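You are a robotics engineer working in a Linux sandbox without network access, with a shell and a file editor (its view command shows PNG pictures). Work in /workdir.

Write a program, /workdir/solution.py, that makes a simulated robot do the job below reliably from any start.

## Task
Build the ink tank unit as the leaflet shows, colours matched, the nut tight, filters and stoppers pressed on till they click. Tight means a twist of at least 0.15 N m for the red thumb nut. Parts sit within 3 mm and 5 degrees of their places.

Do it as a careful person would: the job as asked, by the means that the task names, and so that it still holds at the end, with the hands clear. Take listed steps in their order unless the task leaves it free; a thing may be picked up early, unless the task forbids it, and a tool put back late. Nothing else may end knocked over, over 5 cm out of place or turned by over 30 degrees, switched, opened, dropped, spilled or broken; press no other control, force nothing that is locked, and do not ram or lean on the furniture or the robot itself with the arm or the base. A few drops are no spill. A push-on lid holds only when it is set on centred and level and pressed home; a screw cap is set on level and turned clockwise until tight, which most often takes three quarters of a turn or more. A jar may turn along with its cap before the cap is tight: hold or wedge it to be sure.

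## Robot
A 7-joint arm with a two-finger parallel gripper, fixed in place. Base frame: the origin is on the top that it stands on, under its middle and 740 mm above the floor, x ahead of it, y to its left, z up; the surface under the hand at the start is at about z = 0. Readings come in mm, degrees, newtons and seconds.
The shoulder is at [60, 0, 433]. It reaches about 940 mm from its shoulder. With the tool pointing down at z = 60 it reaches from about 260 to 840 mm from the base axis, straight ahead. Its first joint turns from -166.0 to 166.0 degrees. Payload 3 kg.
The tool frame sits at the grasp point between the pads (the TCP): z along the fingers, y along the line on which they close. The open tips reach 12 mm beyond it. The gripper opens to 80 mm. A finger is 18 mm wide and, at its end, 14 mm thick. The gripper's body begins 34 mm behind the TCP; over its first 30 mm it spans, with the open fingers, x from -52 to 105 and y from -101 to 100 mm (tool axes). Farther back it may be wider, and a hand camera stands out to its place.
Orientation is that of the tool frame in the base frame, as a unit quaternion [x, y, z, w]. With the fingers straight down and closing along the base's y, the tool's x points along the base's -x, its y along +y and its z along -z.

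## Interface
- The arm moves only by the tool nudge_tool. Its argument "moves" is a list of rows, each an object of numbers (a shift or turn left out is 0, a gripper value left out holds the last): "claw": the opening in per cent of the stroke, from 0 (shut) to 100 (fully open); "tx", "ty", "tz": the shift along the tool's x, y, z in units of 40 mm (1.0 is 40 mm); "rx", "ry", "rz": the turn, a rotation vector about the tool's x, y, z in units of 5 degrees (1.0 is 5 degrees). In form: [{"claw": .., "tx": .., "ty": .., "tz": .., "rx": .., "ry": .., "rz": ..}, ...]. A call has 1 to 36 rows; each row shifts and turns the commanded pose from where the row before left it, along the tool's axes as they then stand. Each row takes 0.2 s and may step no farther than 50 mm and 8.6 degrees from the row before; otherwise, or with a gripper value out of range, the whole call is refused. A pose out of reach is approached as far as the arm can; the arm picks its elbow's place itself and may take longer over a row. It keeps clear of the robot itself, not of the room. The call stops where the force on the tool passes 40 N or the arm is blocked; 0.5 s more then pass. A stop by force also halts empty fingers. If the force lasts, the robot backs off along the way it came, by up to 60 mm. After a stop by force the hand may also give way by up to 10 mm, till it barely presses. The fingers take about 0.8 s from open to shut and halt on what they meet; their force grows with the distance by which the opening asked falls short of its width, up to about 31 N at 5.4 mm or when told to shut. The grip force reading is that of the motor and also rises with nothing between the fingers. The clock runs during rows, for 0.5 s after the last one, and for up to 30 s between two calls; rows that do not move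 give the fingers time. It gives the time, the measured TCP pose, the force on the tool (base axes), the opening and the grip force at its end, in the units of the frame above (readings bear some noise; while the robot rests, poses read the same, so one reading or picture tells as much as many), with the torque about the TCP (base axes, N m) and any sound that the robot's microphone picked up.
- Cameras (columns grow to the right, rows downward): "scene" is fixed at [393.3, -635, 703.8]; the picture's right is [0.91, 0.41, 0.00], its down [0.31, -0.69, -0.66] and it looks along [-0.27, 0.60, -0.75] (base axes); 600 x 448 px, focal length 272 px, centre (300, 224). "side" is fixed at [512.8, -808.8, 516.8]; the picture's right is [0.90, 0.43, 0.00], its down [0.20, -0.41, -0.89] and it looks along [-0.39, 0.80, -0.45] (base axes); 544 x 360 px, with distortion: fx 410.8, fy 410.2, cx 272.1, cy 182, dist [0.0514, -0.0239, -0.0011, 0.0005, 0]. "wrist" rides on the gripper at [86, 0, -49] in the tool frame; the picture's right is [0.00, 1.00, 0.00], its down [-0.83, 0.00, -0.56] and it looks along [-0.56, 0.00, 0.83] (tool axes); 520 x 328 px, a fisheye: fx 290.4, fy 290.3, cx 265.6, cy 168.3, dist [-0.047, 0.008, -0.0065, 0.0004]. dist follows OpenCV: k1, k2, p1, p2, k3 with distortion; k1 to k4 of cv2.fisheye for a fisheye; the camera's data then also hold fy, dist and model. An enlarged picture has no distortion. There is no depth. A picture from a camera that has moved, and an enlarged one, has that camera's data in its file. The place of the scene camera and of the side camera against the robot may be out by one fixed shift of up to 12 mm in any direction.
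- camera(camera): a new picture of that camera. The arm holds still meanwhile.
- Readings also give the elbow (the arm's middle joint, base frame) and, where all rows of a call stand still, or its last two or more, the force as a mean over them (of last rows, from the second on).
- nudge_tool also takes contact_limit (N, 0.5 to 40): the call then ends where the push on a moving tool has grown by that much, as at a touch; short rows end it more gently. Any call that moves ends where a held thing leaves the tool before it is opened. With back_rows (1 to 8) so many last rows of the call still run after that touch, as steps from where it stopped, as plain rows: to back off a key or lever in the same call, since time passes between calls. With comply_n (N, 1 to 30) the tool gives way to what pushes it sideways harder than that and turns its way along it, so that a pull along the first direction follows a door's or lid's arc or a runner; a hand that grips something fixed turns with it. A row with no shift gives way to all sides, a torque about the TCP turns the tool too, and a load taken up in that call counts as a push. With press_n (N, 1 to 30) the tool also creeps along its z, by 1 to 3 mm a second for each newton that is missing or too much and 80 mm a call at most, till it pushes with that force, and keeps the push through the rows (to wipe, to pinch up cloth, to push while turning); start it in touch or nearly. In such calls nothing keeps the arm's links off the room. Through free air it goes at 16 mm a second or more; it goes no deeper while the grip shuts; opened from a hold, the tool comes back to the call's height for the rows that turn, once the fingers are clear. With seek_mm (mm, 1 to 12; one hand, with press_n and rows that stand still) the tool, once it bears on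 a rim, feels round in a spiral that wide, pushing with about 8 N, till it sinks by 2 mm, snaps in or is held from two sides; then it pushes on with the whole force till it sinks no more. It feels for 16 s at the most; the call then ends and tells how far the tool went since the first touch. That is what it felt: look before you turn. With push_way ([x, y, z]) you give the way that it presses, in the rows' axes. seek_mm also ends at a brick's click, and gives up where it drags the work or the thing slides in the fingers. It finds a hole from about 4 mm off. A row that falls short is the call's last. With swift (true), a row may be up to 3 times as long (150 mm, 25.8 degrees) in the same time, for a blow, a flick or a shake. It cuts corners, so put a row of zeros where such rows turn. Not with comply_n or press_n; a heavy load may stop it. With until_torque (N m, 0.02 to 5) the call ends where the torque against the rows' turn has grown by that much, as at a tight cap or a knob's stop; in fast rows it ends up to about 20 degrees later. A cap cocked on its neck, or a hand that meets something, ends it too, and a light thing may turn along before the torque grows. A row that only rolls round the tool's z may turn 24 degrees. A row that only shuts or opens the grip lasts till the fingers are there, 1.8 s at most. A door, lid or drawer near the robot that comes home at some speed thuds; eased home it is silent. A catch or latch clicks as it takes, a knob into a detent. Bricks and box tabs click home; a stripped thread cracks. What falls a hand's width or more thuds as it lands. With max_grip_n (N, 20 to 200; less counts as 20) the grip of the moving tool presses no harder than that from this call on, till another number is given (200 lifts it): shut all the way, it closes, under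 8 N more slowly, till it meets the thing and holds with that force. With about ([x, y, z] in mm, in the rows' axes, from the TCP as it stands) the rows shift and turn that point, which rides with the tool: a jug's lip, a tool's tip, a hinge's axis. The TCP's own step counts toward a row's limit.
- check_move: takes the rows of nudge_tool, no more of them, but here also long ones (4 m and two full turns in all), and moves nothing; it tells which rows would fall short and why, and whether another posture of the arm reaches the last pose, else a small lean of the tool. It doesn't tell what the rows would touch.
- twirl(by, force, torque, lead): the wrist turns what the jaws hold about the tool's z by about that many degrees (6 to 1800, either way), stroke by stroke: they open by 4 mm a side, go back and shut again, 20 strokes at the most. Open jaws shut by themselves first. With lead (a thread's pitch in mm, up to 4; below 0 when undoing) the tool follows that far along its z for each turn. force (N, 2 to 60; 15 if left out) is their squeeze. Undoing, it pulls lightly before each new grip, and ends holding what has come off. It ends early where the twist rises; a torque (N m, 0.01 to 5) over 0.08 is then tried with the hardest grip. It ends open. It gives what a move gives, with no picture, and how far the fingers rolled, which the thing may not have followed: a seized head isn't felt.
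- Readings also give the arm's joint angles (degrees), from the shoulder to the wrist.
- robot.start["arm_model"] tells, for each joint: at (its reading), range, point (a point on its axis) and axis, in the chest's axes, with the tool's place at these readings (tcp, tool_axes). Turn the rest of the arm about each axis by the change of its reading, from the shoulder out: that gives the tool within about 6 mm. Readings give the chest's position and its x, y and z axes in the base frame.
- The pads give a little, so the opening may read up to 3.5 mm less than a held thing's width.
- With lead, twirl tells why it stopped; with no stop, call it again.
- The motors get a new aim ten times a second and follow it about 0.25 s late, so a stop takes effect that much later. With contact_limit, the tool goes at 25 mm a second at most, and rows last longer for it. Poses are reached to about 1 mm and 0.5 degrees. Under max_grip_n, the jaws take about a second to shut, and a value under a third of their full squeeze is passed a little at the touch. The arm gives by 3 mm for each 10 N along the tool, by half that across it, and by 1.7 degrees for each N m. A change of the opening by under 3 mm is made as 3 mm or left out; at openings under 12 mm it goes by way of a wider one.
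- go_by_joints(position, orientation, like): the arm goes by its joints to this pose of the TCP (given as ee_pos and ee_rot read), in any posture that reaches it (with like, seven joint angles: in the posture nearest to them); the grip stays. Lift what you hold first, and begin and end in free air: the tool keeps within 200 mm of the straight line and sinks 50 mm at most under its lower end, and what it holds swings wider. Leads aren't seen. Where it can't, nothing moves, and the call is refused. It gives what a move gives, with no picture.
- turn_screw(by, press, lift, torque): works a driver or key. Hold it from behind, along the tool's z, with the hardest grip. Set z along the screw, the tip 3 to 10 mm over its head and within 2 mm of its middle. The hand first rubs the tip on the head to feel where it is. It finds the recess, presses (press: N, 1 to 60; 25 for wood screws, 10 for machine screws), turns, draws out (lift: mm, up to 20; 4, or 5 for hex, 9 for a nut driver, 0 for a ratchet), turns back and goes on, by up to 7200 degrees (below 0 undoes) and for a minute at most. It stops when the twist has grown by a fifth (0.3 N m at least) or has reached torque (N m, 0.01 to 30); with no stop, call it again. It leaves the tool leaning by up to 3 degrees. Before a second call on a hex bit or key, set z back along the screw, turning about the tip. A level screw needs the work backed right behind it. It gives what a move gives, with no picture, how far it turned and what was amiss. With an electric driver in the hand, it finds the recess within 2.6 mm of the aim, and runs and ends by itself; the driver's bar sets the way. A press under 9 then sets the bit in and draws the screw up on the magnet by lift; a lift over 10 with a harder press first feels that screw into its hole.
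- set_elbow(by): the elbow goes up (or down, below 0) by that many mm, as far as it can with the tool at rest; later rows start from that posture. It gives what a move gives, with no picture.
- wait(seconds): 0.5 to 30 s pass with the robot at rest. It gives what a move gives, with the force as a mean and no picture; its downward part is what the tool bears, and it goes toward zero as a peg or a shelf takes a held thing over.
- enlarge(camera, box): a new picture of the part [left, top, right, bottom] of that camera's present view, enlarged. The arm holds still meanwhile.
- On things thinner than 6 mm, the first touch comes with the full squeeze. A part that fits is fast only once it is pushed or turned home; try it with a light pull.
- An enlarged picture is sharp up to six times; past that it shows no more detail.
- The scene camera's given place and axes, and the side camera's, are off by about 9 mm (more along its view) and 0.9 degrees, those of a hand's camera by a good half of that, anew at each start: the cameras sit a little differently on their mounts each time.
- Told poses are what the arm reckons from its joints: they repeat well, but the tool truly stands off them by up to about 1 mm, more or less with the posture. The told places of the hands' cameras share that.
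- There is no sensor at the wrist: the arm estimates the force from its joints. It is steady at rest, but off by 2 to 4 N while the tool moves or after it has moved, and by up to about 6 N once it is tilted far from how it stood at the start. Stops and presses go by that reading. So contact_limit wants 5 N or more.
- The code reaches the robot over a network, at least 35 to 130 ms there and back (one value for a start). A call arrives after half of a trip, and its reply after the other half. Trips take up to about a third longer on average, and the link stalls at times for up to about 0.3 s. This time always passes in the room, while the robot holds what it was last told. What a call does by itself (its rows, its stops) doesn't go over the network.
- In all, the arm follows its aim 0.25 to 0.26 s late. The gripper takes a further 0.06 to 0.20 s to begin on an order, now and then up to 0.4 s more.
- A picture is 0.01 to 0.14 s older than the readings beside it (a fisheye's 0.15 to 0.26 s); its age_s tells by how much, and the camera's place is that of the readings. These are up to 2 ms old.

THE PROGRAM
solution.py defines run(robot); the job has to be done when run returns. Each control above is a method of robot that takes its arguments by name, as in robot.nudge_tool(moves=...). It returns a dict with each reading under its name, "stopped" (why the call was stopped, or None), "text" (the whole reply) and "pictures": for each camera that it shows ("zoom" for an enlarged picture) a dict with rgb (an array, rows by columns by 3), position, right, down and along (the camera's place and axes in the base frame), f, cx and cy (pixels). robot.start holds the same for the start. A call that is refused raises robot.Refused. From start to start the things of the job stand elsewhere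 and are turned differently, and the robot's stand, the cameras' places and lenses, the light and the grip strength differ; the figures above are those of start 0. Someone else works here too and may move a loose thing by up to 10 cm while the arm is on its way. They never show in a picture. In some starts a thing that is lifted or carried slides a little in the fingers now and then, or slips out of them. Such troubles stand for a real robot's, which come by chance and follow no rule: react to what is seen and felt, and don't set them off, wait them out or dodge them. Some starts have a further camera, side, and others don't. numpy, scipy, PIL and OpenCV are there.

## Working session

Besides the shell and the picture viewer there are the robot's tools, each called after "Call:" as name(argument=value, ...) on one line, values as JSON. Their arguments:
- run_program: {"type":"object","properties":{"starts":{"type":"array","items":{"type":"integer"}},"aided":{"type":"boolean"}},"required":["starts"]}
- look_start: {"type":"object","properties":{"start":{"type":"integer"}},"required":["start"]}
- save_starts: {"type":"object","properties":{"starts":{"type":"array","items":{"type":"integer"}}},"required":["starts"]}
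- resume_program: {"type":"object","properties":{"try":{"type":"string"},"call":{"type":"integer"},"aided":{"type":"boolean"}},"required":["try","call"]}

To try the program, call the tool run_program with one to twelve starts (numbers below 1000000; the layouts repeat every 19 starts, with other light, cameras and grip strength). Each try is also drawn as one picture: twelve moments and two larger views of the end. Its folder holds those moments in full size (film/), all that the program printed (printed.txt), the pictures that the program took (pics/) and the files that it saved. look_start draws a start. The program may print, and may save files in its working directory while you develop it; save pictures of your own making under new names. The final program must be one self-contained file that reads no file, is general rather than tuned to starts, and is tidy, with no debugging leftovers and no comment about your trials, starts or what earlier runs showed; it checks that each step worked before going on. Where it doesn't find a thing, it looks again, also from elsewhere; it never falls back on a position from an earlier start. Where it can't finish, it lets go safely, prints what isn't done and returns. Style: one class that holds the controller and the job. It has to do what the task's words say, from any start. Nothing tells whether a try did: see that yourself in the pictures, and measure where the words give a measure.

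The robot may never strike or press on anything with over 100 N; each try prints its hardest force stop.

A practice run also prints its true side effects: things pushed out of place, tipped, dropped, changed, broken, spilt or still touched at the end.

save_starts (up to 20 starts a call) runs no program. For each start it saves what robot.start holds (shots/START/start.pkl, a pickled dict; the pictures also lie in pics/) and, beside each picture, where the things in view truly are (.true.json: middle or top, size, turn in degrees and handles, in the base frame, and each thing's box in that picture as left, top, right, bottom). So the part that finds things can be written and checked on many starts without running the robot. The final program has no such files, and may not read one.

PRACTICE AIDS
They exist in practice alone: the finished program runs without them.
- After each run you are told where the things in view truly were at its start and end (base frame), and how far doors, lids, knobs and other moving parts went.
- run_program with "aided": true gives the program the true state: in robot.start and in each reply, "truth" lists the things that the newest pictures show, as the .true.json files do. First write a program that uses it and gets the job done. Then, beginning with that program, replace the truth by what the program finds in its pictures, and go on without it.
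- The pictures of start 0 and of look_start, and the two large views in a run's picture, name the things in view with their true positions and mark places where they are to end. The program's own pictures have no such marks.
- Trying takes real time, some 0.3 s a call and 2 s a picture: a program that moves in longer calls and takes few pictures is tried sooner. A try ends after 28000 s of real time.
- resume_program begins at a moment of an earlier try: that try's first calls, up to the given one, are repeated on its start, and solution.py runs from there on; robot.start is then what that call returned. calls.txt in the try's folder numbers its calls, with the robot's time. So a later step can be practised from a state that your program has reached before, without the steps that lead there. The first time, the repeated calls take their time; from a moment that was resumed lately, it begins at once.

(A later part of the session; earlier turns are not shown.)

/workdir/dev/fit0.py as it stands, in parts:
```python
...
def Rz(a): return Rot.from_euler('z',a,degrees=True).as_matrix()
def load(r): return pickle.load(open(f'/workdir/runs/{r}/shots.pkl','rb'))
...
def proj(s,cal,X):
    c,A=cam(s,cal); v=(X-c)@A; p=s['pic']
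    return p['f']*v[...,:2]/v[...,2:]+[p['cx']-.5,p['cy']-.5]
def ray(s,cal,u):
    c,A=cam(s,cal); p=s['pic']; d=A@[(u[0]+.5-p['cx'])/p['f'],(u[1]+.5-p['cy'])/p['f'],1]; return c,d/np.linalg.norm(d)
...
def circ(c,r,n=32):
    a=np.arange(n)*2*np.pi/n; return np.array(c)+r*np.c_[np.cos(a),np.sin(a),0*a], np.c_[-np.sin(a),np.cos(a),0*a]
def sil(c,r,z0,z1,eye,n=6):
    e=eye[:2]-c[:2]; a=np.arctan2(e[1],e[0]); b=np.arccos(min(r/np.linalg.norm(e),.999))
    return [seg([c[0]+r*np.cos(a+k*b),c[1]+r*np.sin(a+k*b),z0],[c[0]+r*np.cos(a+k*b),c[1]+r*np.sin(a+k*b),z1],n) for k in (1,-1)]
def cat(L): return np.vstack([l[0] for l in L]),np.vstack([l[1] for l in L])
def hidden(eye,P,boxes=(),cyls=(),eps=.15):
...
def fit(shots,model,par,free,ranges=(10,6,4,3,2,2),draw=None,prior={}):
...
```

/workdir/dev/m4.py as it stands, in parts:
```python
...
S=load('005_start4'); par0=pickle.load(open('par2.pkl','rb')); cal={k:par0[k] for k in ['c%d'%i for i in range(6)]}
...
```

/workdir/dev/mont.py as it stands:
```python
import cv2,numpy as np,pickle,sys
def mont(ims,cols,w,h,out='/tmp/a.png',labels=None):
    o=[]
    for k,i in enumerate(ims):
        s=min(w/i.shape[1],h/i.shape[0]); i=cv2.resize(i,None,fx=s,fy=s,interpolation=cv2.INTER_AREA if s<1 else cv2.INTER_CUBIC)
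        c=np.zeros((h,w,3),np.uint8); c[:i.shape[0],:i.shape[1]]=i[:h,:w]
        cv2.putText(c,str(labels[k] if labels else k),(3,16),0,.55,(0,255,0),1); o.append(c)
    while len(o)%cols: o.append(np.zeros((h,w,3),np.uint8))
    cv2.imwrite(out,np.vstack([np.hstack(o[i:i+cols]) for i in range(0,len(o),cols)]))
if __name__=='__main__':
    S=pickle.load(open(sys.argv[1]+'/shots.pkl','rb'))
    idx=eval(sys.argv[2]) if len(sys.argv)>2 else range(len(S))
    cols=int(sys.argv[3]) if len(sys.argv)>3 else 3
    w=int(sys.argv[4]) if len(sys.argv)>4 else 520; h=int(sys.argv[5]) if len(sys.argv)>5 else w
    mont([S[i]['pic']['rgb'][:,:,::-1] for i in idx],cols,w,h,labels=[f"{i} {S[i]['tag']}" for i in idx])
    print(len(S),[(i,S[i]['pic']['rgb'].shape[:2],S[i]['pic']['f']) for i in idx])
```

View /tmp/a.png

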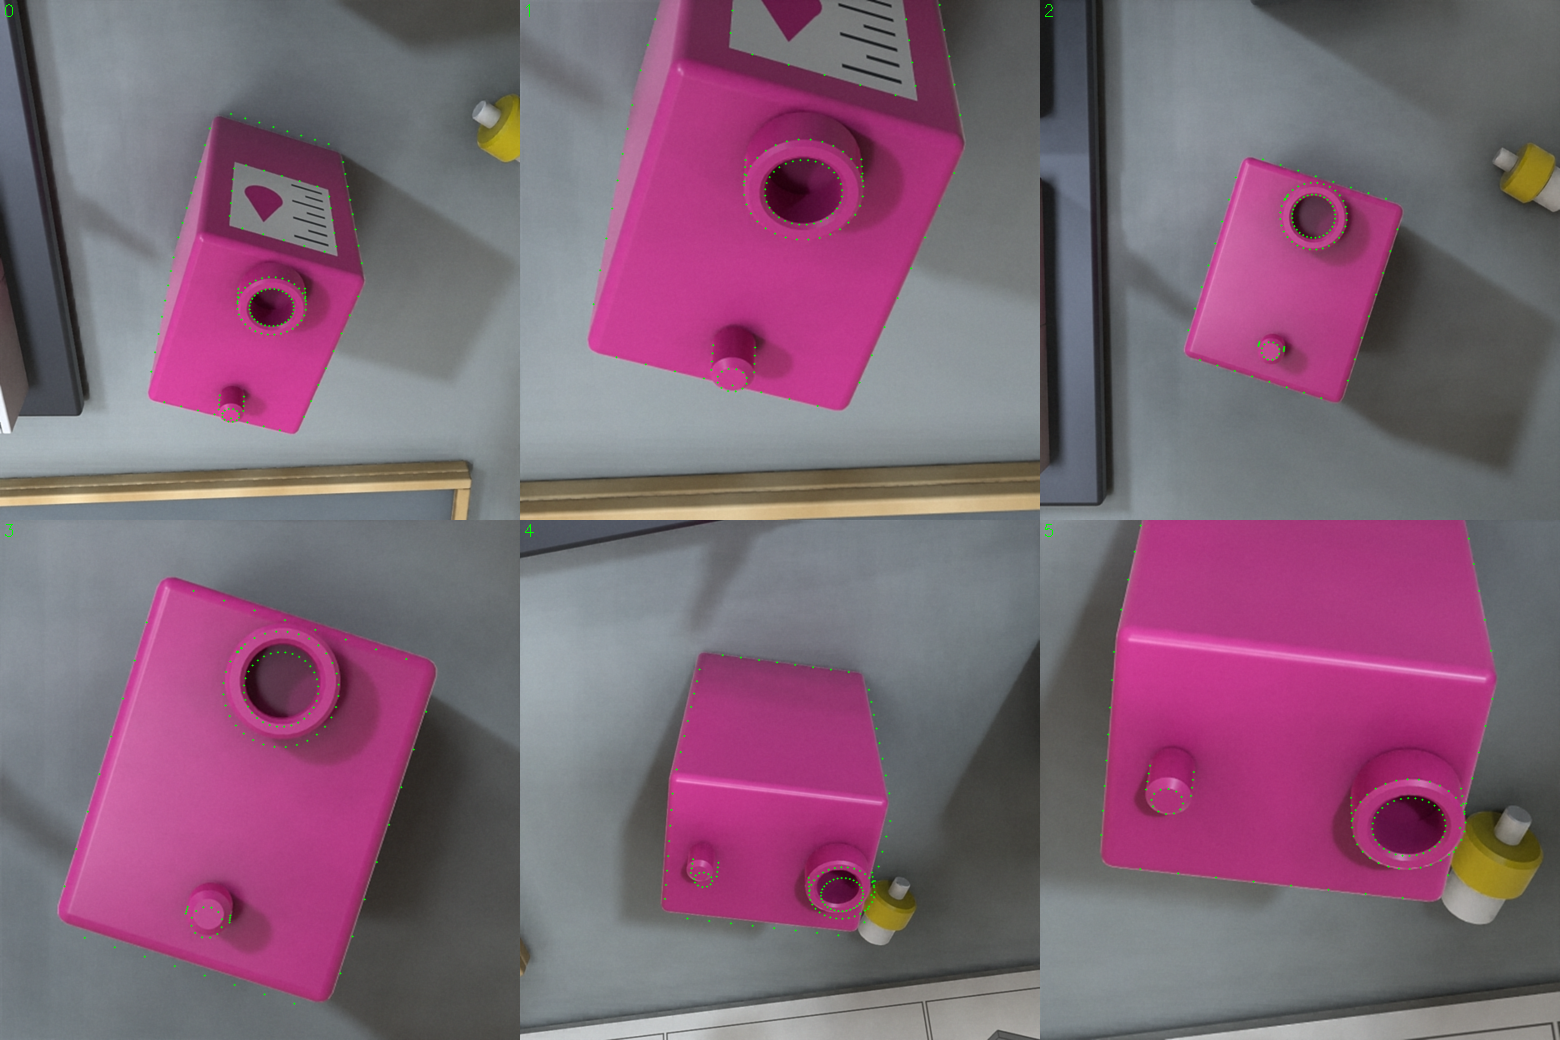

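```bash
cd /workdir/dev; cat > m5.py <<'E'
from m4 import *
def lathe(profile_fn):
    def model(p,eye,s):
        R=Rz(p['yaw'])@Rot.from_euler('y',p['tilt'],degrees=True).as_matrix();o=np.array([p['x'],p['y'],p['z']])+np.array([p.get('dx%d'%s['i'],0),p.get('dy%d'%s['i'],0),0]);e=R.T@(eye-o)
        secs=profile_fn(p); L=[]
        for r,z0,z1,c0,c1 in secs:
            L+=sil(np.zeros(2),r,z0+c0,z1-c1,e,5)+[circ([0,0,z0],r-c0),circ([0,0,z1],r-c1),circ([0,0,z0+c0],r),circ([0,0,z1-c1],r)]
        P,T=cat(L)
        # keep only outline points: rays that graze nothing else
        cy=[]
        for r,z0,z1,c0,c1 in secs:
            cy+=[(0,0,r-c0*(1-k),z0+c0*k,(z0+z1)/2+.5) for k in (0,.25,.5,.75,1)]+[(0,0,r-c1*(1-k),(z0+z1)/2-.5,z1-c1*k) for k in (0,.25,.5,.75,1)]
        vis=~hidden(e,e+(P-e)*1.5,[],cy,.04)
        return P@R.T+o,T@R.T,vis
    return model
for i,s in enumerate(S): s['i']=i
stop=lathe(lambda p:[(p['rs'],-p['L']/2,-p['L']/2+p['ls'],p['cs'],0.01),(p['rh'],-p['L']/2+p['ls'],p['L']/2,p['cb'],p['ct'])])
p=dict(cal,x=684,y=179,z=14.5,yaw=33,tilt=90,rs=4.7,rh=8,L=20,ls=6,cs=1,cb=.5,ct=1.5)
sh=[S[i] for i in (31,33,35,37)]
D=[a+str(s['i']) for s in sh for a in ('dx','dy')]; p.update({k:0 for k in D})
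best=None
p['yaw']=57
p=fit(sh,stop,p,['x','y','yaw'],ranges=(40,30,20,10))
p=fit(sh,stop,p,D+['yaw','tilt','rs','rh','L','ls','cs','cb','ct'],ranges=(15,10,6,4,3,2),draw=(4,420,420,'/tmp/a1.png'))
fil=lathe(lambda p:[(p['r0'],-p['L']/2,-p['L']/2+p['l0'],p['ca'],0.01),(p['r1'],-p['L']/2+p['l0'],-p['L']/2+p['l1'],p['cb'],p['cb']),(p['r2'],-p['L']/2+p['l1'],p['L']/2,0.01,p['ct'])])
p=dict(cal,x=738,y=297,z=15,yaw=97,tilt=90,r0=6,r1=8.5,r2=3,L=25,l0=9,l1=19,ca=.5,cb=1,ct=.5)
sh=[S[i] for i in (39,40,42,41)]
D=[a+str(s['i']) for s in sh for a in ('dx','dy')]; p.update({k:0 for k in D})
p=fit(sh,fil,p,['x','y','yaw'],ranges=(40,30,20,10))
p=fit(sh,fil,p,D+['yaw','tilt','r0','r1','r2','L','l0','l1','ca','cb','ct'],ranges=(15,10,6,4,3,2),draw=(4,420,420,'/tmp/a2.png'))
cv2.imwrite('/tmp/a.png',np.vstack([cv2.imread('/tmp/a1.png'),cv2.imread('/tmp/a2.png')]))
E
python3 m5.py
```

```text
[(9, 'magenta '), (10, 'magenta '), (11, 'magenta '), (12, 'magenta '), (13, 'magenta '), (14, 'magenta '), (15, 'cyan ink'), (16, 'cyan ink'), (17, 'cyan ink'), (18, 'cyan ink'), (19, 'bar'), (20, 'bar'), (21, 'bar'), (22, 'bar'), (23, 'red thum'), (24, 'red thum'), (25, 'red thum'), (26, 'red thum'), (27, 'black ai'), (28, 'black ai'), (29, 'black ai'), (30, 'black ai'), (31, 'yellow s'), (32, 'yellow s'), (33, 'yellow s'), (34, 'yellow s'), (35, 'yellow s'), (36, 'yellow s'), (37, 'yellow s'), (38, 'yellow s'), (39, 'cyan air'), (40, 'cyan air'), (41, 'cyan air'), (42, 'cyan air')]
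med 2.578 192 {'x': 683.93, 'y': 177.99, 'yaw': 33.11}
med 0.221 283 {'dx31': -0.44, 'dy31': -0.48, 'dx33': 0.05, 'dy33': 1.1, 'dx35': -0.66, 'dy35': -0.28, 'dx37': -0.62, 'dy37': 1.21, 'yaw': 34.24, 'tilt': 90.5, 'rs': 4.64, 'rh': 7.89, 'L': 19.27, 'ls': 6.44, 'cs': 1.18, 'cb': 0.29, 'ct': 1.5}
med 3.602 289 {'x': 737.48, 'y': 297.24, 'yaw': 74.45}
med 0.239 392 {'dx39': -1.04, 'dy39': 0.07, 'dx40': -0.0, 'dy40': 0.25, 'dx42': -0.25, 'dy42': -1.32, 'dx41': -0.08, 'dy41': -1.85, 'yaw': 73.3, 'tilt': 90.22, 'r0': 6.13, 'r1': 8.38, 'r2': 2.79, 'L': 24.58, 'l0': 8.86, 'l1': 18.69, 'ca': 0.56, 'cb': 0.97, 'ct': 0.22}
```

View /tmp/a.png

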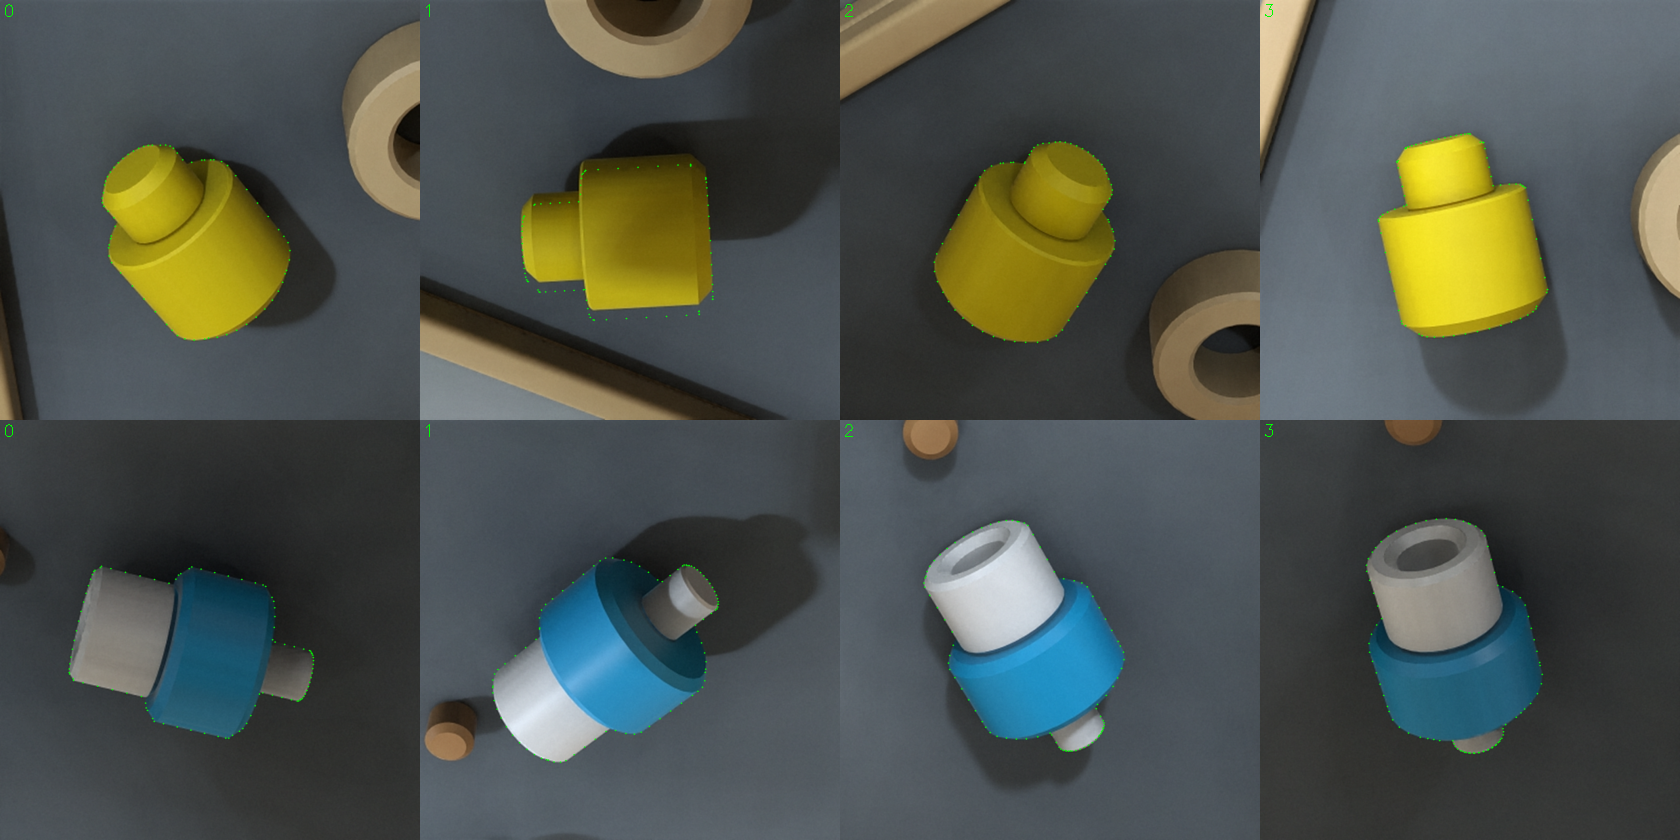

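```bash
cd /workdir/dev; cat > m6.py <<'E'
from fit0 import *
np.set_printoptions(precision=1,suppress=True)
par0=pickle.load(open('par2.pkl','rb')); cal=np.array([par0['c%d'%i] for i in range(6)])
S4=load('004_start4');S5=load('005_start4')
def toolray(s,u):
    c,d=ray(s,cal,u); return s['R'].T@(c-s['p']),s['R'].T@d
def on(s,u,ax,v):
    c,d=toolray(s,u); return c+d*(v-c[ax])/d[ax]
k=520/420
for nm,u in dict(tipL=(120,147),tipR=(275,147),outL=(77,147),outR=(320,147),backL=(107,291),backR=(285,291),xg=(196,201),ob=(55,291)).items(): print(nm,on(S4[6],np.array(u)*k,0,8.75))
z=on(S4[6],np.array((107,291))*k,0,8.75)[2]
for nm,u in dict(zg=(196,334),botL=(132,374),botR=(265,374)).items(): print(nm,on(S4[6],np.array(u)*k,2,z))
print(S5[0]['gap'])
for nm,u in dict(tipin=(292,69),tipout=(178,69),g0=(300,89),gb=(267,104),g1=(230,131),g2=(236,157),back=(201,232),backout=(86,233)).items(): print(nm,on(S5[0],np.array(u)*k,0,8.75))
out=[]
for i in (1,3,8,4):
    s=dict(S4[i],fixed=True); im=s['pic']['rgb'][:,:,::-1].copy(); im=cv2.resize(im,None,fx=1.6,fy=1.6)
    g=s['gap']/2
    def box(lo,hi,col,R=np.eye(3),o=np.zeros(3)):
        V=np.array([[x,y,z] for x in (lo[0],hi[0]) for y in (lo[1],hi[1]) for z in (lo[2],hi[2])],float)@R.T+o
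        u=proj(s,cal,V@s['R'].T+s['p']+OFF)*1.6
        for a in range(8):
            for b in (1,2,4):
                if not a&b: cv2.line(im,tuple(u[a].astype(int)),tuple(u[a|b].astype(int)),col,1)
    OFF=np.array(eval(sys.argv[1]))
    box((-9,g,-9),(9,g+14,12),(0,255,0)); box((-9,-g-14,-9),(9,-g,12),(0,255,0))
    box((-20,-101,-60),(20,100,-34),(0,0,255))
    box((-52,-18,-76),(-29,18,-42),(255,0,0))
    box((-15,-15,-22),(15,15,0),(0,255,255),Rot.from_euler('y',-34,degrees=True).as_matrix(),np.array([86,0,-49]))
    out.append(im)
mont(out,2,870,573)
E
python3 m6.py "[0,0,0]"
```

```text
tipL [ 8.8 -8.2 11.1]
tipR [ 8.8  8.7 11.2]
outL [  8.8 -12.8  11. ]
outR [ 8.8 13.6 11.2]
backL [ 8.8 -7.9 -4.3]
backR [ 8.8  8.7 -4.2]
xg [8.8 0.2 4.8]
ob [  8.8 -12.7  -4.4]
zg [ 0.6  0.4 -4.3]
botL [-8.2 -6.4 -4.3]
botR [-8.   7.5 -4.3]
79.9
tipin [  8.8 -38.2  10.9]
tipout [  8.8 -48.9  10.8]
g0 [  8.8 -36.6   8.8]
gb [  8.8 -39.1   7.3]
g1 [  8.8 -41.3   4.6]
g2 [  8.8 -39.7   2.2]
back [  8.8 -39.8  -4.2]
backout [  8.8 -49.1  -4.4]
```

View /tmp/a.png

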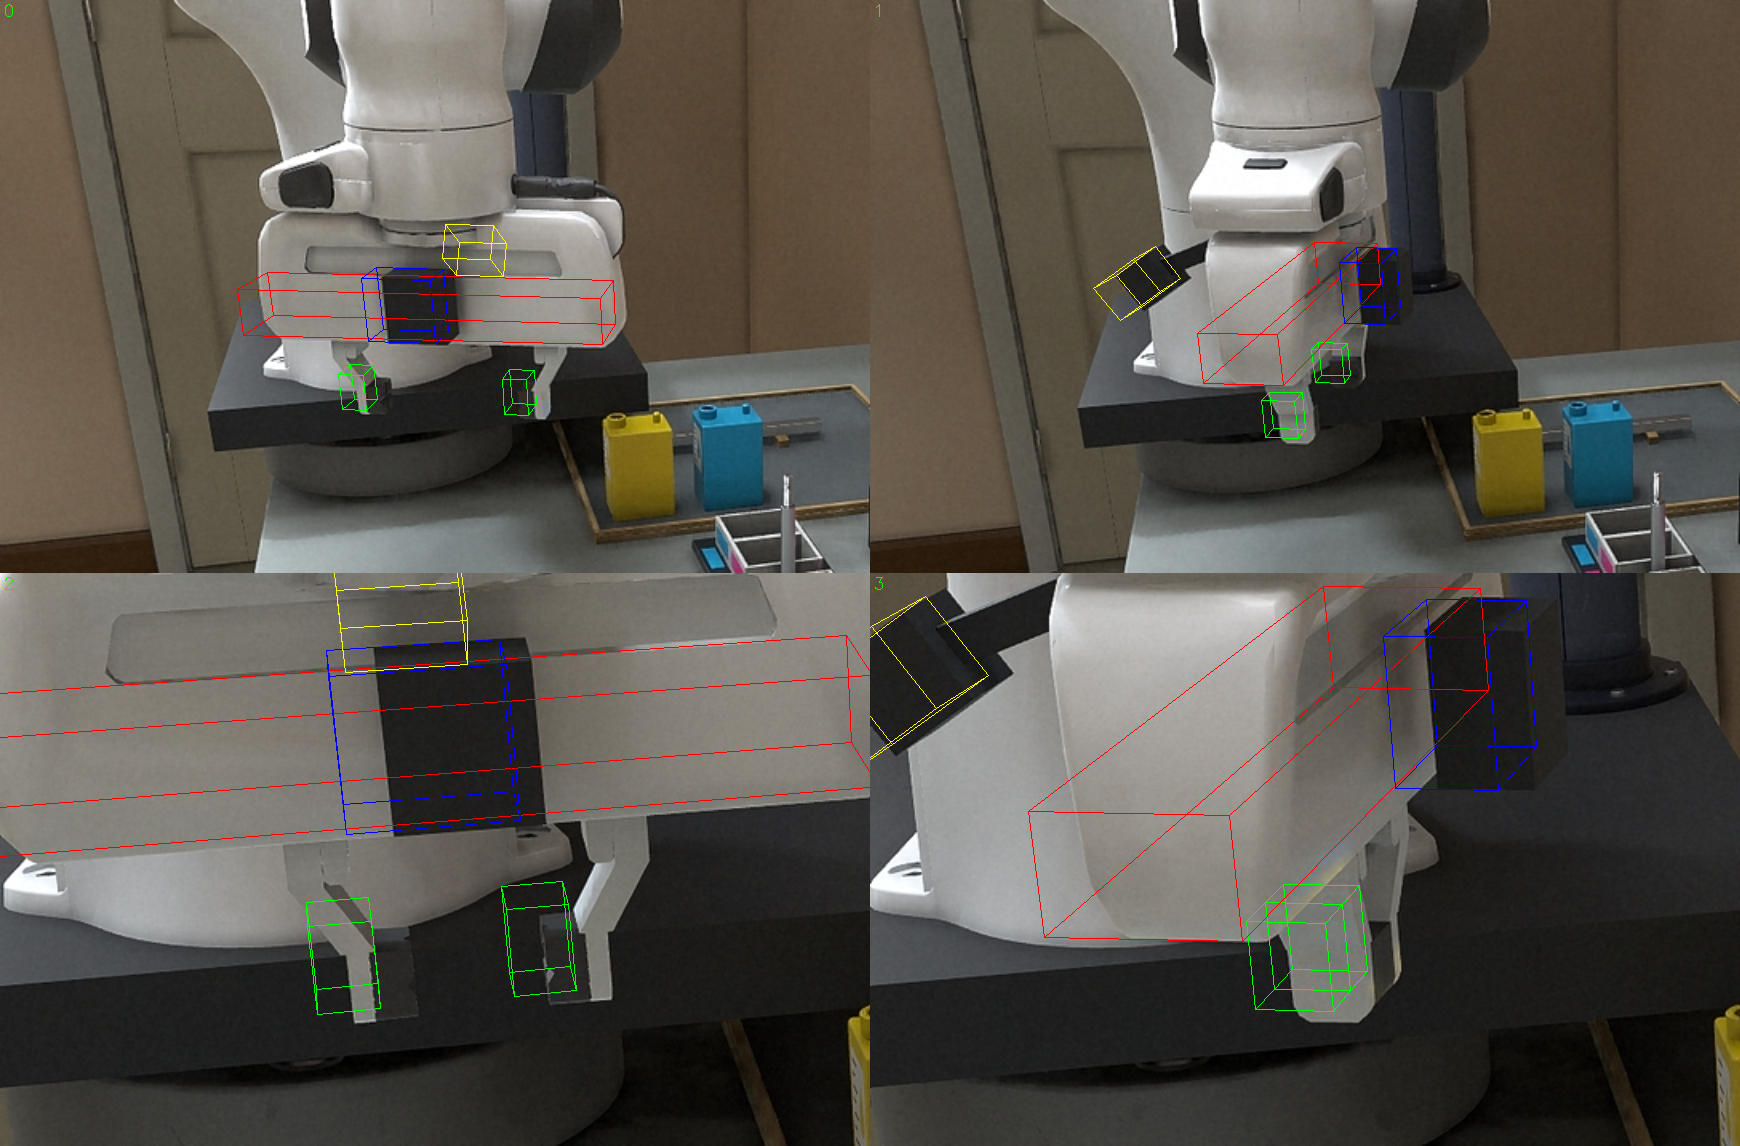

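```bash
cd /workdir/dev; cat > m7.py <<'E'
from fit0 import *
def ortho(p,z,x0,x1,y0,y1,res):
    X,Y=np.meshgrid(np.arange(x0,x1,res),np.arange(y1,y0,-res)); P=np.stack([X,Y,0*X+z],-1)-p['position']
    v=P@np.array([p['right'],p['down'],p['along']]).T; u=(p['f']*v[...,:2]/v[...,2:]+[p['cx']-.5,p['cy']-.5]).astype(np.float32)
    im=cv2.remap(p['rgb'][:,:,::-1].copy(),u[...,0],u[...,1],cv2.INTER_CUBIC)
    for x in range(int(x0//100*100),int(x1),100):
        for y in range(int(y0//100*100),int(y1)+1,100): cv2.drawMarker(im,(int((x-x0)/res),int((y1-y)/res)),(0,255,0) if x or y else (0,0,255),0,6)
    return im
if __name__=='__main__':
  out=[]
  for s in (4,9,10,0,5,17):
    p=pickle.load(open(f'../shots/{s}/start.pkl','rb'))['pictures']['scene']
    out.append(ortho(p,100,-250,250,-250,250,1))
  mont(out,3,500,500)
E
python3 m7.py
```

```text
(no output)
```

View /tmp/a.png

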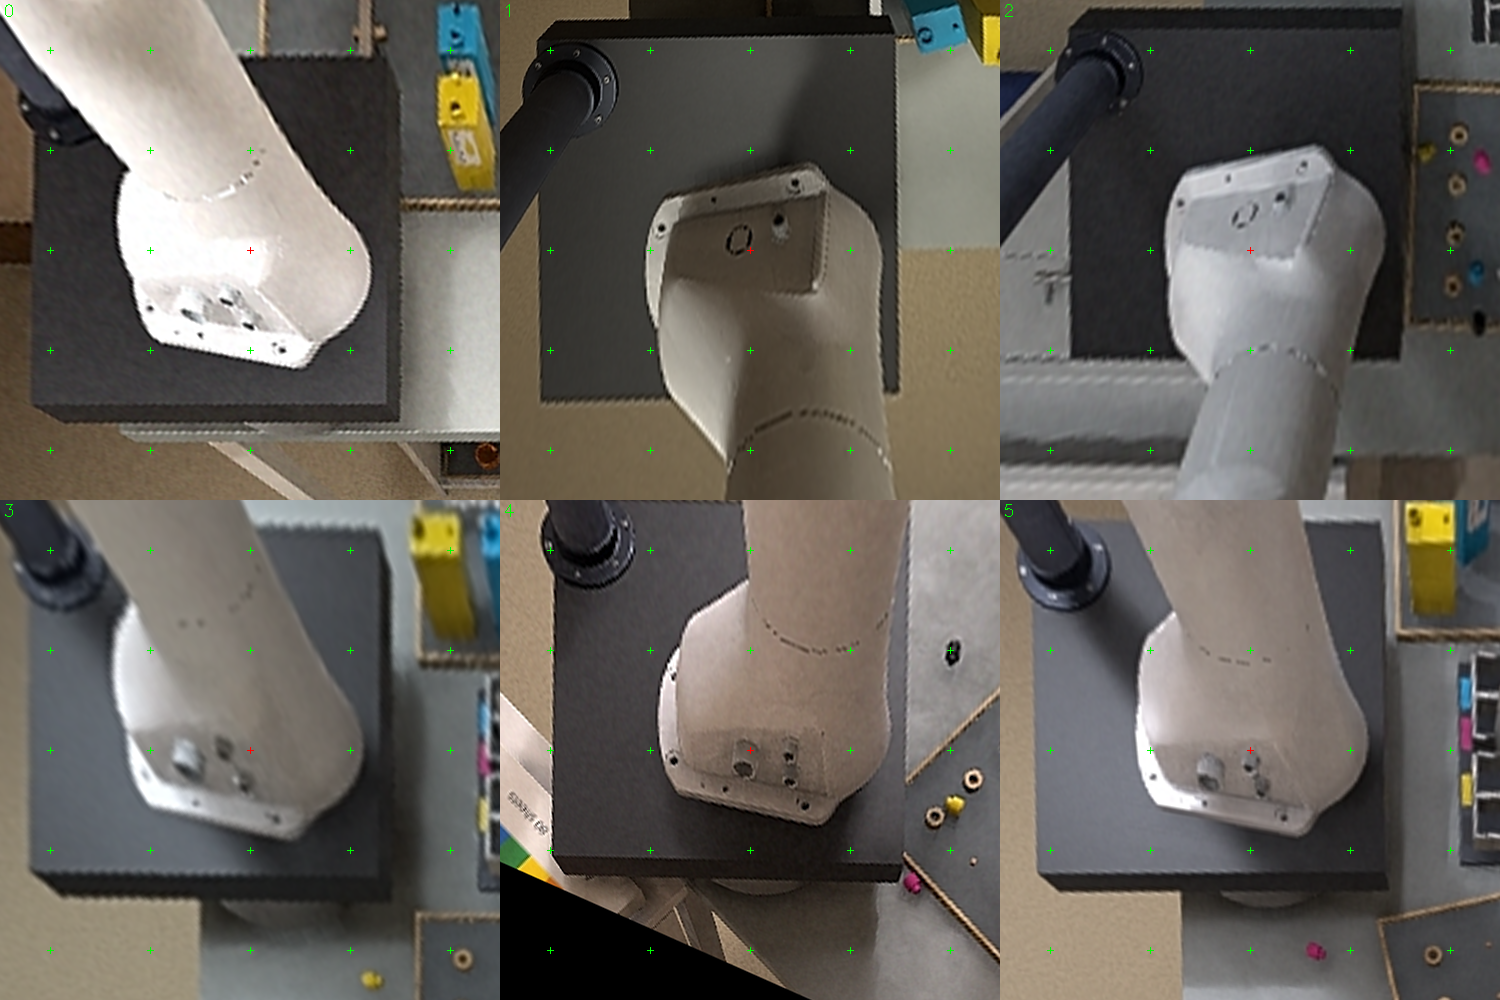

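```bash
mkdir -p /workdir/src; cd /workdir/src; cat > a_head.py <<'E'
"""Builds the ink tank unit: tanks, clamp bar, thumb nut, air filters, stoppers.

Lengths are in mm, angles in degrees, poses are 4 x 4 matrices in the base frame.
"""
from types import SimpleNamespace

import cv2
import numpy as np
from scipy.spatial.transform import Rotation

COLOURS = ("cyan", "magenta", "yellow", "black")

# The unit, in the holder's frame: x along the row of bays, y to the back, z up from the table.
BAY_X = dict(zip(COLOURS, (-77.8, -32.0, 32.0, 77.8)))
BAY_HALF, BAY_WALL, BAY_FLOOR, BAY_RIM = (20.5, 25.6), 2.5, 8.0, 32.3
POST_TOP, STUD_TOP, THREAD_PITCH = 80.5, 105.0, 1.0
TANK_HALF, TANK_HEIGHT, TANK_ROUND, PORT_HEIGHT = (20.0, 25.0), 75.0, 2.0, 8.0
PORT_Y = {"stopper": -16.0, "filter": 16.0}
BAR_HALF, BAR_HOLE = (100.0, 6.5, 5.0), 3.7
LEAFLET_WIDTH, LEAFLET_RUN, LEAFLET_TOP, LEAFLET_DEPTH = 420.0, 135.0, 265.0, 193.0
TRAY_HALF, TRAY_RIM, TRAY_FLOOR, TRAY_TOP = (145.0, 155.0), 6.0, 6.0, 15.0

# Turned parts, from their lower end up: radius, foot, top, chamfer at the foot and at the top.
TURNED = {
    "stopper": ((4.7, 0.0, 6.5, 1.2, 0.0), (8.0, 6.5, 19.5, 0.3, 1.5)),
    "filter": ((6.2, 0.0, 9.0, 0.5, 0.0), (8.5, 9.0, 19.0, 1.0, 1.0), (2.8, 19.0, 25.0, 0.0, 0.3)),
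    "nut": ((12.1, 0.0, 15.0, 0.6, 0.6),),
}
MIDDLE = {"stopper": 13.0, "filter": 14.0, "nut": 7.5, "tank": 37.5, "bar": 0.0}

# The hand, in the tool's frame.
PAD_Z, FINGER_TIP = 3.7, 12.0


def pose(shift=(0, 0, 0), turn=(0, 0, 0)):
    """A pose from a shift and a rotation vector."""
    matrix = np.eye(4)
    matrix[:3, :3] = Rotation.from_rotvec(turn, degrees=True).as_matrix()
    matrix[:3, 3] = shift
    return matrix


def turn_of(matrix):
    """The rotation vector of a pose or of a stack of poses."""
    return Rotation.from_matrix(matrix[..., :3, :3]).as_rotvec(degrees=True)


def carry(matrix, points):
    """Points given in a pose's frame, in the frame that the pose is given in."""
    return np.asarray(points, float) @ matrix[:3, :3].T + matrix[:3, 3]


def unit(vector):
    vector = np.asarray(vector, float)
    return vector / (np.linalg.norm(vector, axis=-1, keepdims=True) + 1e-12)


def heading(vector):
    return np.degrees(np.arctan2(vector[1], vector[0]))


def raised(matrix, by):
    return pose((0, 0, by)) @ matrix


def hand_pose(place, yaw, pitch=0.0, roll=0.0):
    """The tool pointing down with its camera trailing the heading yaw; pitch lowers the camera."""
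    return (pose(place, (0, 0, yaw)) @ pose(turn=(0, 180 + pitch, 0)) @ pose(turn=(roll, 0, 0)))


def box(low, high, frame=None, pad=0.0):
    """A box as its middle's pose and its half sizes."""
    low, high = np.array(low, float), np.array(high, float)
    middle = pose((low + high) / 2)
    return (middle if frame is None else frame @ middle), np.abs(high - low) / 2 + pad


def drum(radius, foot, top, frame=None, pad=0.0):
    """Four boxes that together make an eight-sided prism round a cylinder."""
    frame = np.eye(4) if frame is None else frame
    radius += pad
    return [box((-radius, -0.414 * radius, foot - pad), (radius, 0.414 * radius, top + pad),
                frame @ pose(turn=(0, 0, angle))) for angle in (0, 45, 90, 135)]


def box_gaps(frames, halves, others, most=40.0):
    """Least gap, up to `most`, between each of N sets of moving boxes and the other boxes."""
    gaps = np.full(len(frames), most)
    if not others:
        return gaps
    fixed, sizes = np.array([b[0] for b in others]), np.array([b[1] for b in others])
    offset = np.einsum("bji,nabj->nabi", fixed[:, :3, :3],
                       frames[:, :, None, :3, 3] - fixed[:, :3, 3], optimize=True)
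    reach = np.linalg.norm(np.maximum(np.abs(offset) - sizes, 0), axis=3)
    n, a, b = np.nonzero(reach < np.linalg.norm(halves, axis=1)[:, None] + most)
    own = np.einsum("pji,pjk->pki", fixed[b, :3, :3], frames[n, a, :3, :3])
    square = np.broadcast_to(np.eye(3), own.shape)
    crossed = np.cross(square[:, :, None], own[:, None]).reshape(-1, 9, 3)
    axes = unit(np.concatenate([square, own, crossed], axis=1))
    apart = (np.abs(axes @ offset[n, a, b][..., None]) - np.abs(axes) @ sizes[b][..., None]
             - np.abs(axes @ own.transpose(0, 2, 1)) @ halves[a][..., None])[..., 0]
    apart[np.linalg.norm(axes, axis=2) < 0.5] = -np.inf
    np.minimum.at(gaps, n, apart.max(axis=1))
    return gaps

E
cat > c_motion.py <<'E'

class InkUnitBuilder:
    """The controller (kinematics, planning, moves, sight) and the job."""

    def __init__(self, robot):
        self.robot = robot
        self.things = {}
        self.fixtures = []
        self.held = None
        self.mount = np.eye(4)
        self.note(robot.start)
        self.opening = self.gap
        model = robot.start["arm_model"]
        chest = np.array(robot.start["chest position"], float)
        self.zero, self.limits = np.array(model["at"]), np.array(model["range"])
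        self.pivots, self.axes = np.array(model["point"]) + chest, unit(model["axis"])
        self.zero_tool = pose(np.array(model["tcp"]) + chest)
        self.zero_tool[:3, :3] = Rotation.from_matrix(np.array(model["tool_axes"]).T).as_matrix()

    def note(self, reply):
        """Keeps the readings of a reply."""
        self.tool = pose(reply["ee_pos"])
        self.tool[:3, :3] = Rotation.from_quat(reply["ee_rot"]).as_matrix()
        self.joints = np.array(reply["joint angles"], float)
        self.force = np.array(reply["force"], float)
        self.gap = reply["finger_gap"]
        return reply

    # ------------------------------------------------------------------ kinematics

    def forward(self, joints):
        """Tool poses, joint pivots and joint axes for rows of joint angles."""
        moved = np.tile(np.eye(4), (len(joints), 1, 1))
        pivots, axes = [], []
        for angle, pivot, axis in zip(np.radians(joints - self.zero).T, self.pivots, self.axes):
            pivots.append(moved[:, :3, :3] @ pivot + moved[:, :3, 3])
            axes.append(moved[:, :3, :3] @ axis)
            skew = np.cross(np.eye(3), axis)
            step = np.tile(np.eye(4), (len(joints), 1, 1))
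            step[:, :3, :3] += (np.sin(angle)[:, None, None] * skew
                                + (1 - np.cos(angle))[:, None, None] * (skew @ skew))
            step[:, :3, 3] = pivot - step[:, :3, :3] @ pivot
            moved = moved @ step
        return moved @ self.zero_tool, np.stack(pivots, 1), np.stack(axes, 1)

    def inverse(self, goals, seeds=None):
        """Elbow-up joint angles for tool poses, and how far they keep from the limits (< 0: none)."""
        goals = np.array(goals)
        low, high = self.limits.T
        if seeds is None:
            wrist = goals[:, :3, 3] - 200 * goals[:, :3, 2] - self.pivots[0]
            reach = np.hypot(wrist[:, 0], wrist[:, 1])
            joints = np.tile([0.0, 0, 0, 0, 0, 45, 0], (len(goals), 1))
            joints[:, 0] = np.degrees(np.arctan2(wrist[:, 1], wrist[:, 0]))
            joints[:, 1] = np.interp(reach, (300, 750), (0, 60))
            joints[:, 3] = np.interp(reach, (300, 750), (145, 65))
            left = np.linalg.inv(self.forward(joints)[0]) @ goals
            twist = np.degrees(np.arctan2(left[:, 1, 0] - left[:, 0, 1], left[:, 0, 0] + left[:, 1, 1]))
            middle = self.limits[6].mean()
            joints[:, 6] = np.clip((twist - middle + 180) % 360 - 180 + middle, low[6], high[6])
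        else:
            joints = np.array(np.broadcast_to(seeds, (len(goals), 7)), float)
        pull = np.array([0, 0, 0.25, 0, 0.06, 0, 0]) * (seeds is None)
        for count in range(45):
            tools, pivots, axes = self.forward(joints)
            miss = np.hstack([(goals[:, :3, 3] - tools[:, :3, 3]) / 250,
                              np.radians(turn_of(goals @ np.linalg.inv(tools)))])
            jacobian = np.concatenate([np.cross(axes, tools[:, None, :3, 3] - pivots) / 250, axes], 2)
            wish = (-pull * joints + 0.5 * np.maximum(low + 16 - joints, 0)
                    - 0.5 * np.maximum(joints - high + 16, 0)) * (count < 36)
            wish = np.radians(np.clip(wish, -8, 8))[..., None]
            normal = jacobian.transpose(0, 2, 1) @ jacobian + 2e-4 * np.eye(6)
            step = wish + jacobian @ np.linalg.solve(normal, miss[..., None] - jacobian.transpose(0, 2, 1) @ wish)
            step = np.degrees(step[..., 0])
            step /= np.maximum(1, np.abs(step).max(axis=1, keepdims=True) / 15)
            joints = np.clip(joints + step, low, high)
        room = np.minimum(joints - low, high - joints).min(axis=1)
        return joints, np.where(np.linalg.norm(miss, axis=1) < 0.003, room, -1.0)

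    # ------------------------------------------------------------------ clearance

    @staticmethod
    def solids(kind, frame, pad=0.0):
        """The boxes that a thing of this kind fills."""
        if kind in TURNED:
            return [b for radius, foot, top, _, _ in TURNED[kind] for b in drum(radius, foot, top, frame, pad)]
        if kind == "bar":
            return [box(-np.array(BAR_HALF), BAR_HALF, frame, pad)]
        if kind == "tank":
            (x, y), top = TANK_HALF, TANK_HEIGHT + PORT_HEIGHT
            return [box((-x, -y, 0), (x, y, TANK_HEIGHT), frame, pad),
                    box((-3, PORT_Y["filter"] - 3, TANK_HEIGHT), (3, PORT_Y["filter"] + 3, top), frame, pad),
                    *drum(7.5, TANK_HEIGHT, top, frame @ pose((0, PORT_Y["stopper"], 0)), pad)]
        if kind == "holder":
            return [box((-115, -45, 0), (115, 45, BAY_FLOOR), frame, pad),
                    box((-101, -28.5, 0), (101, 28.5, BAY_RIM), frame, pad),
                    box((-5, -5, 0), (5, 5, POST_TOP), frame, pad), box((-3, -3, 0), (3, 3, STUD_TOP), frame, pad)]
        slope = np.degrees(np.arctan2(LEAFLET_TOP, LEAFLET_RUN))
        half, length = LEAFLET_WIDTH / 2, np.hypot(LEAFLET_RUN, LEAFLET_TOP)
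        return [box((-half, 0, -110), (half, length, 0), frame @ pose(turn=(slope, 0, 0)), pad + 10),
                box((-2000, LEAFLET_DEPTH - 20, -100), (2000, 1000, 2000), frame)]

    def obstacles(self, *ignored):
        """The boxes of the table, the robot's stand and all known things but the ignored and the held one."""
        boxes = [box((-2000, -2000, -500), (2000, 2000, 0)), box((-212, -142, 62), (147, 217, 102)),
                 box((-100, -95, 100), (100, 95, 125)), *drum(125, 0, 62),
                 *drum(72, 100, 300, pose(self.pivots[0] * (1, 1, 0))),
                 *drum(95, 300, 490, pose(self.pivots[0] * (1, 1, 0))),
                 box((-220, 120, 100), (-120, 220, 1500)), *self.fixtures]
        for thing in self.things.values():
            if thing is not self.held and not any(thing is other for other in ignored):
                boxes += self.solids(thing.kind, thing.pose, thing.doubt)
        return boxes

    @staticmethod
    def hand_boxes(opening, closed=None):
        """The hand's boxes, with a margin on all but the fingers, which may sweep to `closed`."""
        inner, outer = (opening if closed is None else closed) / 2, opening / 2
        boxes = [box((-19, -101, -60), (19, 101, -34), pad=2), box((-26, -101, -80), (26, 101, -48), pad=2),
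                 box((-32, -104, -140), (32, 104, -66), pad=3), box((-52, -18, -76), (-20, 18, -42), pad=2),
                 box((-17, -16, -26), (17, 16, 1), pose((86, 0, -49), (0, -34, 0)), 4),
                 box((20, -8, -100), (90, 8, -66), pad=3), box((-48, -48, -262), (48, 48, -100), pad=6)]
        for side in (1, -1):
            boxes += [box((-8.8, side * inner, -6), (8.8, side * (outer + 13.6), FINGER_TIP - 3.2)),
                      box((-5.6, side * inner, -6), (5.6, side * (outer + 13.6), FINGER_TIP)),
                      box((-9.5, side * (inner + 6), -14), (9.5, side * (outer + 19), -6)),
                      box((-10.5, side * (inner + 6), -34), (10.5, side * (outer + 26), -14))]
        return boxes

    def clearance(self, tools, boxes, opening, closed=None, load=(), joints=None):
        """Least gap to the boxes for each tool pose: of the hand, its load and, given joints, the forearm."""
        parts = self.hand_boxes(opening, closed) + list(load)
        frames = np.array(tools)[:, None] @ np.array([b[0] for b in parts])
        halves = np.array([b[1] for b in parts])
        if joints is not None:
            _, pivots, axes = self.forward(joints)
            forearm = np.tile(np.eye(4), (len(frames), 1, 1, 1))
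            forearm[:, 0, :3, :3] = np.stack([np.cross(axes[:, 5], axes[:, 4]), axes[:, 5], axes[:, 4]], 2)
            forearm[:, 0, :3, 3] = pivots[:, 5] - 36 * axes[:, 5] - 50 * axes[:, 4]
            frames, halves = np.concatenate([frames, forearm], 1), np.vstack([halves, (52, 94, 102)])
        return np.concatenate([box_gaps(frames[i:i + 64], halves, boxes) for i in range(0, len(frames), 64)])

    def load(self):
        """The held thing's boxes in the tool's frame."""
        return self.solids(self.held.kind, self.held.grip, 1.0) if self.held else []

    # ------------------------------------------------------------------ moves

    def rows(self, goal, step=30.0, turn=6.0, start=None):
        """Rows that lead straight to the goal."""
        change = np.linalg.inv(self.tool if start is None else start) @ goal
        shift, twist = change[:3, 3], turn_of(change)
        count = int(np.ceil(max(np.linalg.norm(shift) / step, np.linalg.norm(twist) / turn, 1e-6)))
        rows = []
        for done in range(count):
            local = pose(turn=twist * done / count)[:3, :3].T @ shift
            values = np.concatenate([local / 40, twist / 5]) / count
            rows.append(dict(zip(("tx", "ty", "tz", "rx", "ry", "rz"), values.tolist())))
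        return rows

    def nudge(self, rows, **options):
        for first in range(0, len(rows), 36):
            reply = self.note(self.robot.nudge_tool(moves=rows[first:first + 36], **options))
            if reply["stopped"]:
                break
        return reply

    def line(self, goal, step=30.0, **options):
        return self.nudge(self.rows(goal, step), **options)

    def rest(self, seconds=0.5):
        return self.note(self.robot.wait(seconds=seconds))

    def set_opening(self, opening, **options):
        self.opening = opening
        return self.nudge([{"claw": float(np.clip(opening / 0.8, 0, 100))}], **options)

    def path_gaps(self, stations, boxes):
        """Gaps along straight joint moves through the stations."""
        path = []
        for first, second in zip(stations, stations[1:]):
            ends = self.forward(np.array([first, second]))[0][:, :3, 3]
            count = 3 + int(np.abs(second - first).max() / 6 + np.linalg.norm(ends[1] - ends[0]) / 20)
            path.append(np.linspace(first, second, count))
        path = np.vstack(path)
        return self.clearance(self.forward(path)[0], boxes, max(self.opening, self.gap), load=self.load(), joints=path)

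    def route(self, joints):
        """Stations of a clear way by the joints from here to there, or None."""
        boxes = self.obstacles()
        ends = np.array([self.joints, joints])
        tools = self.forward(ends)[0]
        ways = [[]]
        for height in (150, 200, 260, 330, 400):
            lifts = [raised(tool, max(0.0, height - tool[2, 3])) for tool in tools]
            above, room = self.inverse(lifts, ends)
            for side in (0, 1):
                if room[side] < 1:
                    lifts[side][:2, 3] = self.pivots[0, :2] + 450 * unit(lifts[side][:2, 3] - self.pivots[0, :2])
                    above[side] = self.inverse([lifts[side]], ends[side])[0][0]
            between = np.array([0, -10, 0, 145, 0, 45, 0]) + above.mean(axis=0) * (1, 0, 0, 0, 0, 0, 1)
            between[0] += above[:, 2].mean()
            ways += [[above[0]], [above[1]], list(above), [above[0], between, above[1]]]
        best, best_gap = None, 0.0
        for way in ways:
            stations = [ends[0], *way, ends[1]]
            gaps = self.path_gaps(stations, boxes)
            count = np.arange(len(gaps))
            wanted = np.minimum(np.minimum(gaps[0] - 1 + 2 * count, gaps[-1] - 1 + 2 * count[::-1]), 25)
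            if np.all(gaps >= wanted):
                return stations
            least = np.min(gaps - np.minimum(wanted, 8))
            if least > best_gap:
                best, best_gap = stations, least
        return best

    def travel(self, joints):
        """Goes by the joints to a posture, round all known things. Tells whether it got there."""
        stations = self.route(joints)
        if stations is None:
            return False
        for first, second in zip(stations, stations[1:]):
            if np.abs(second - first).max() < 0.5:
                continue
            hops = 1 + int(np.abs(second - first)[:6].max() / 60)
            for like in np.linspace(first, second, hops + 1)[1:]:
                goal = self.forward(like[None])[0][0]
                try:
                    reply = self.note(self.robot.go_by_joints(
                        position=goal[:3, 3].tolist(), like=like.tolist(),
                        orientation=Rotation.from_matrix(goal[:3, :3]).as_quat().tolist()))
                except self.robot.Refused as refusal:
                    print("refused", refusal)
                    return False
                if reply["stopped"]:
                    return False
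        return True
E
cat > ../dev/x1.py <<'E'

def truth_things(b,truth):
    for t in truth:
        n=t['name']; c=np.array(t['centre'],float); col=n.split()[0]
        if n=='ink tank holder': k,T,key='holder',pose((c[0],c[1],0),(0,0,t['yaw'])),'holder'
        elif n.endswith('ink tank'): k,T,key='tank',pose((c[0],c[1],t['foot_top_z'][0]),(0,0,t['yaw'])),col+' tank'
        elif n=='clamp bar': k,T,key='bar',pose(c,(0,0,t['yaw'])),'bar'
        elif n=='red thumb nut': k,T,key='nut',pose((c[0],c[1],t['foot_top_z'][0])),'nut'
        elif 'leaflet' in n: k,T,key='leaflet',pose((c[0],c[1],0),(0,0,t['yaw']))@pose((0,-96.5,0)),'leaflet'
        elif 'tray' in n: continue
        else:
            k=n.split()[-1]; key=col+' '+k; L=TURNED[k][-1][2]
            T=pose(c,(0,0,t['yaw']))@pose(turn=(0,t['tilt'],0))@pose((0,0,-L/2))
        b.things[key]=SimpleNamespace(kind=k,colour=col,pose=T,doubt=0.5)
E
cat > ../dev/e4.py <<'E'
import time
def run(robot):
    np.set_printoptions(precision=2,suppress=True,linewidth=150)
    b=InkUnitBuilder(robot); truth_things(b,robot.start['truth'])
    def goto(T):
        t=time.time(); q,room=b.inverse([T]); t0=robot.wait(seconds=.5)['time']; ok=b.travel(q[0]); e=np.linalg.inv(T)@b.tool; r=b.rest(); e2=np.linalg.inv(T)@b.tool
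        print(ok,'room',room,'q',q[0],'dq',b.joints-q[0],'err',e[:3,3],turn_of(e),'later',e2[:3,3],'dt',r['time']-t0)
    goto(hand_pose((450,100,200),0)); goto(hand_pose((450,100,200),150)); goto(hand_pose((450,100,200),-100))
    goto(hand_pose((450,100,60),0,-45))
    print('small moves')
    for k,v in (('tx',.3),('tx',.3),('tx',.3),('tx',-.3),('tx',-.3),('ty',.5),('ty',.5),('ty',-.5),('ty',-.5),('tz',.5),('tz',-1)):
        T=b.tool; b.nudge([{k:v/40}]); a=(np.linalg.inv(T)@b.tool)[:3,3]; b.rest(); print(k,v,a,(np.linalg.inv(T)@b.tool)[:3,3],b.force)
    b.set_opening(24)
    for p in (0,-30,-45,-50,-55,25):
        goto(hand_pose((450,100,40),0,p)); f0=b.force
        b.line(hand_pose((450,100,22),0,p)); r=b.line(hand_pose((450,100,4),0,p),step=1,contact_limit=6); print(p,b.tool[:3,3],b.force-f0,r['stopped']); b.rest(); print('  ',b.tool[:3,3],b.force-f0)
        b.line(raised(b.tool,25))
    goto(hand_pose((300,-100,150),0,0))
    for P,yaw,p in (((169,11,22),180,-25),((169,11,22),180,-35),((169,11,22),180,-45),((169,11,22),0,25),((21,-161,16),90,-25),((21,-161,16),90,-35),((21,-161,16),90,-45),((21,-161,16),-90,25)):
        T=hand_pose(P,yaw,p); A=T@pose((0,0,-100)); q,room=b.inverse([A,T]); 
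        print(P,yaw,p,room,q[1],b.clearance([A,T],b.obstacles(),26,joints=q))
        if room[0]>0 and b.clearance([A],b.obstacles(),26,joints=q[:1])[0]>5 and P[0]>100:
            goto(A); print('   ',robot.check_move(moves=b.rows(T,10))['text'])
E
cat > /workdir/mk.sh <<'E'
#!/bin/bash
cd /workdir; cat src/[a-y]_*.py "$@" > solution.py; python3 -m py_compile solution.py
E
chmod +x /workdir/mk.sh; /workdir/mk.sh dev/x1.py dev/e4.py
```

```text
(no output)
```

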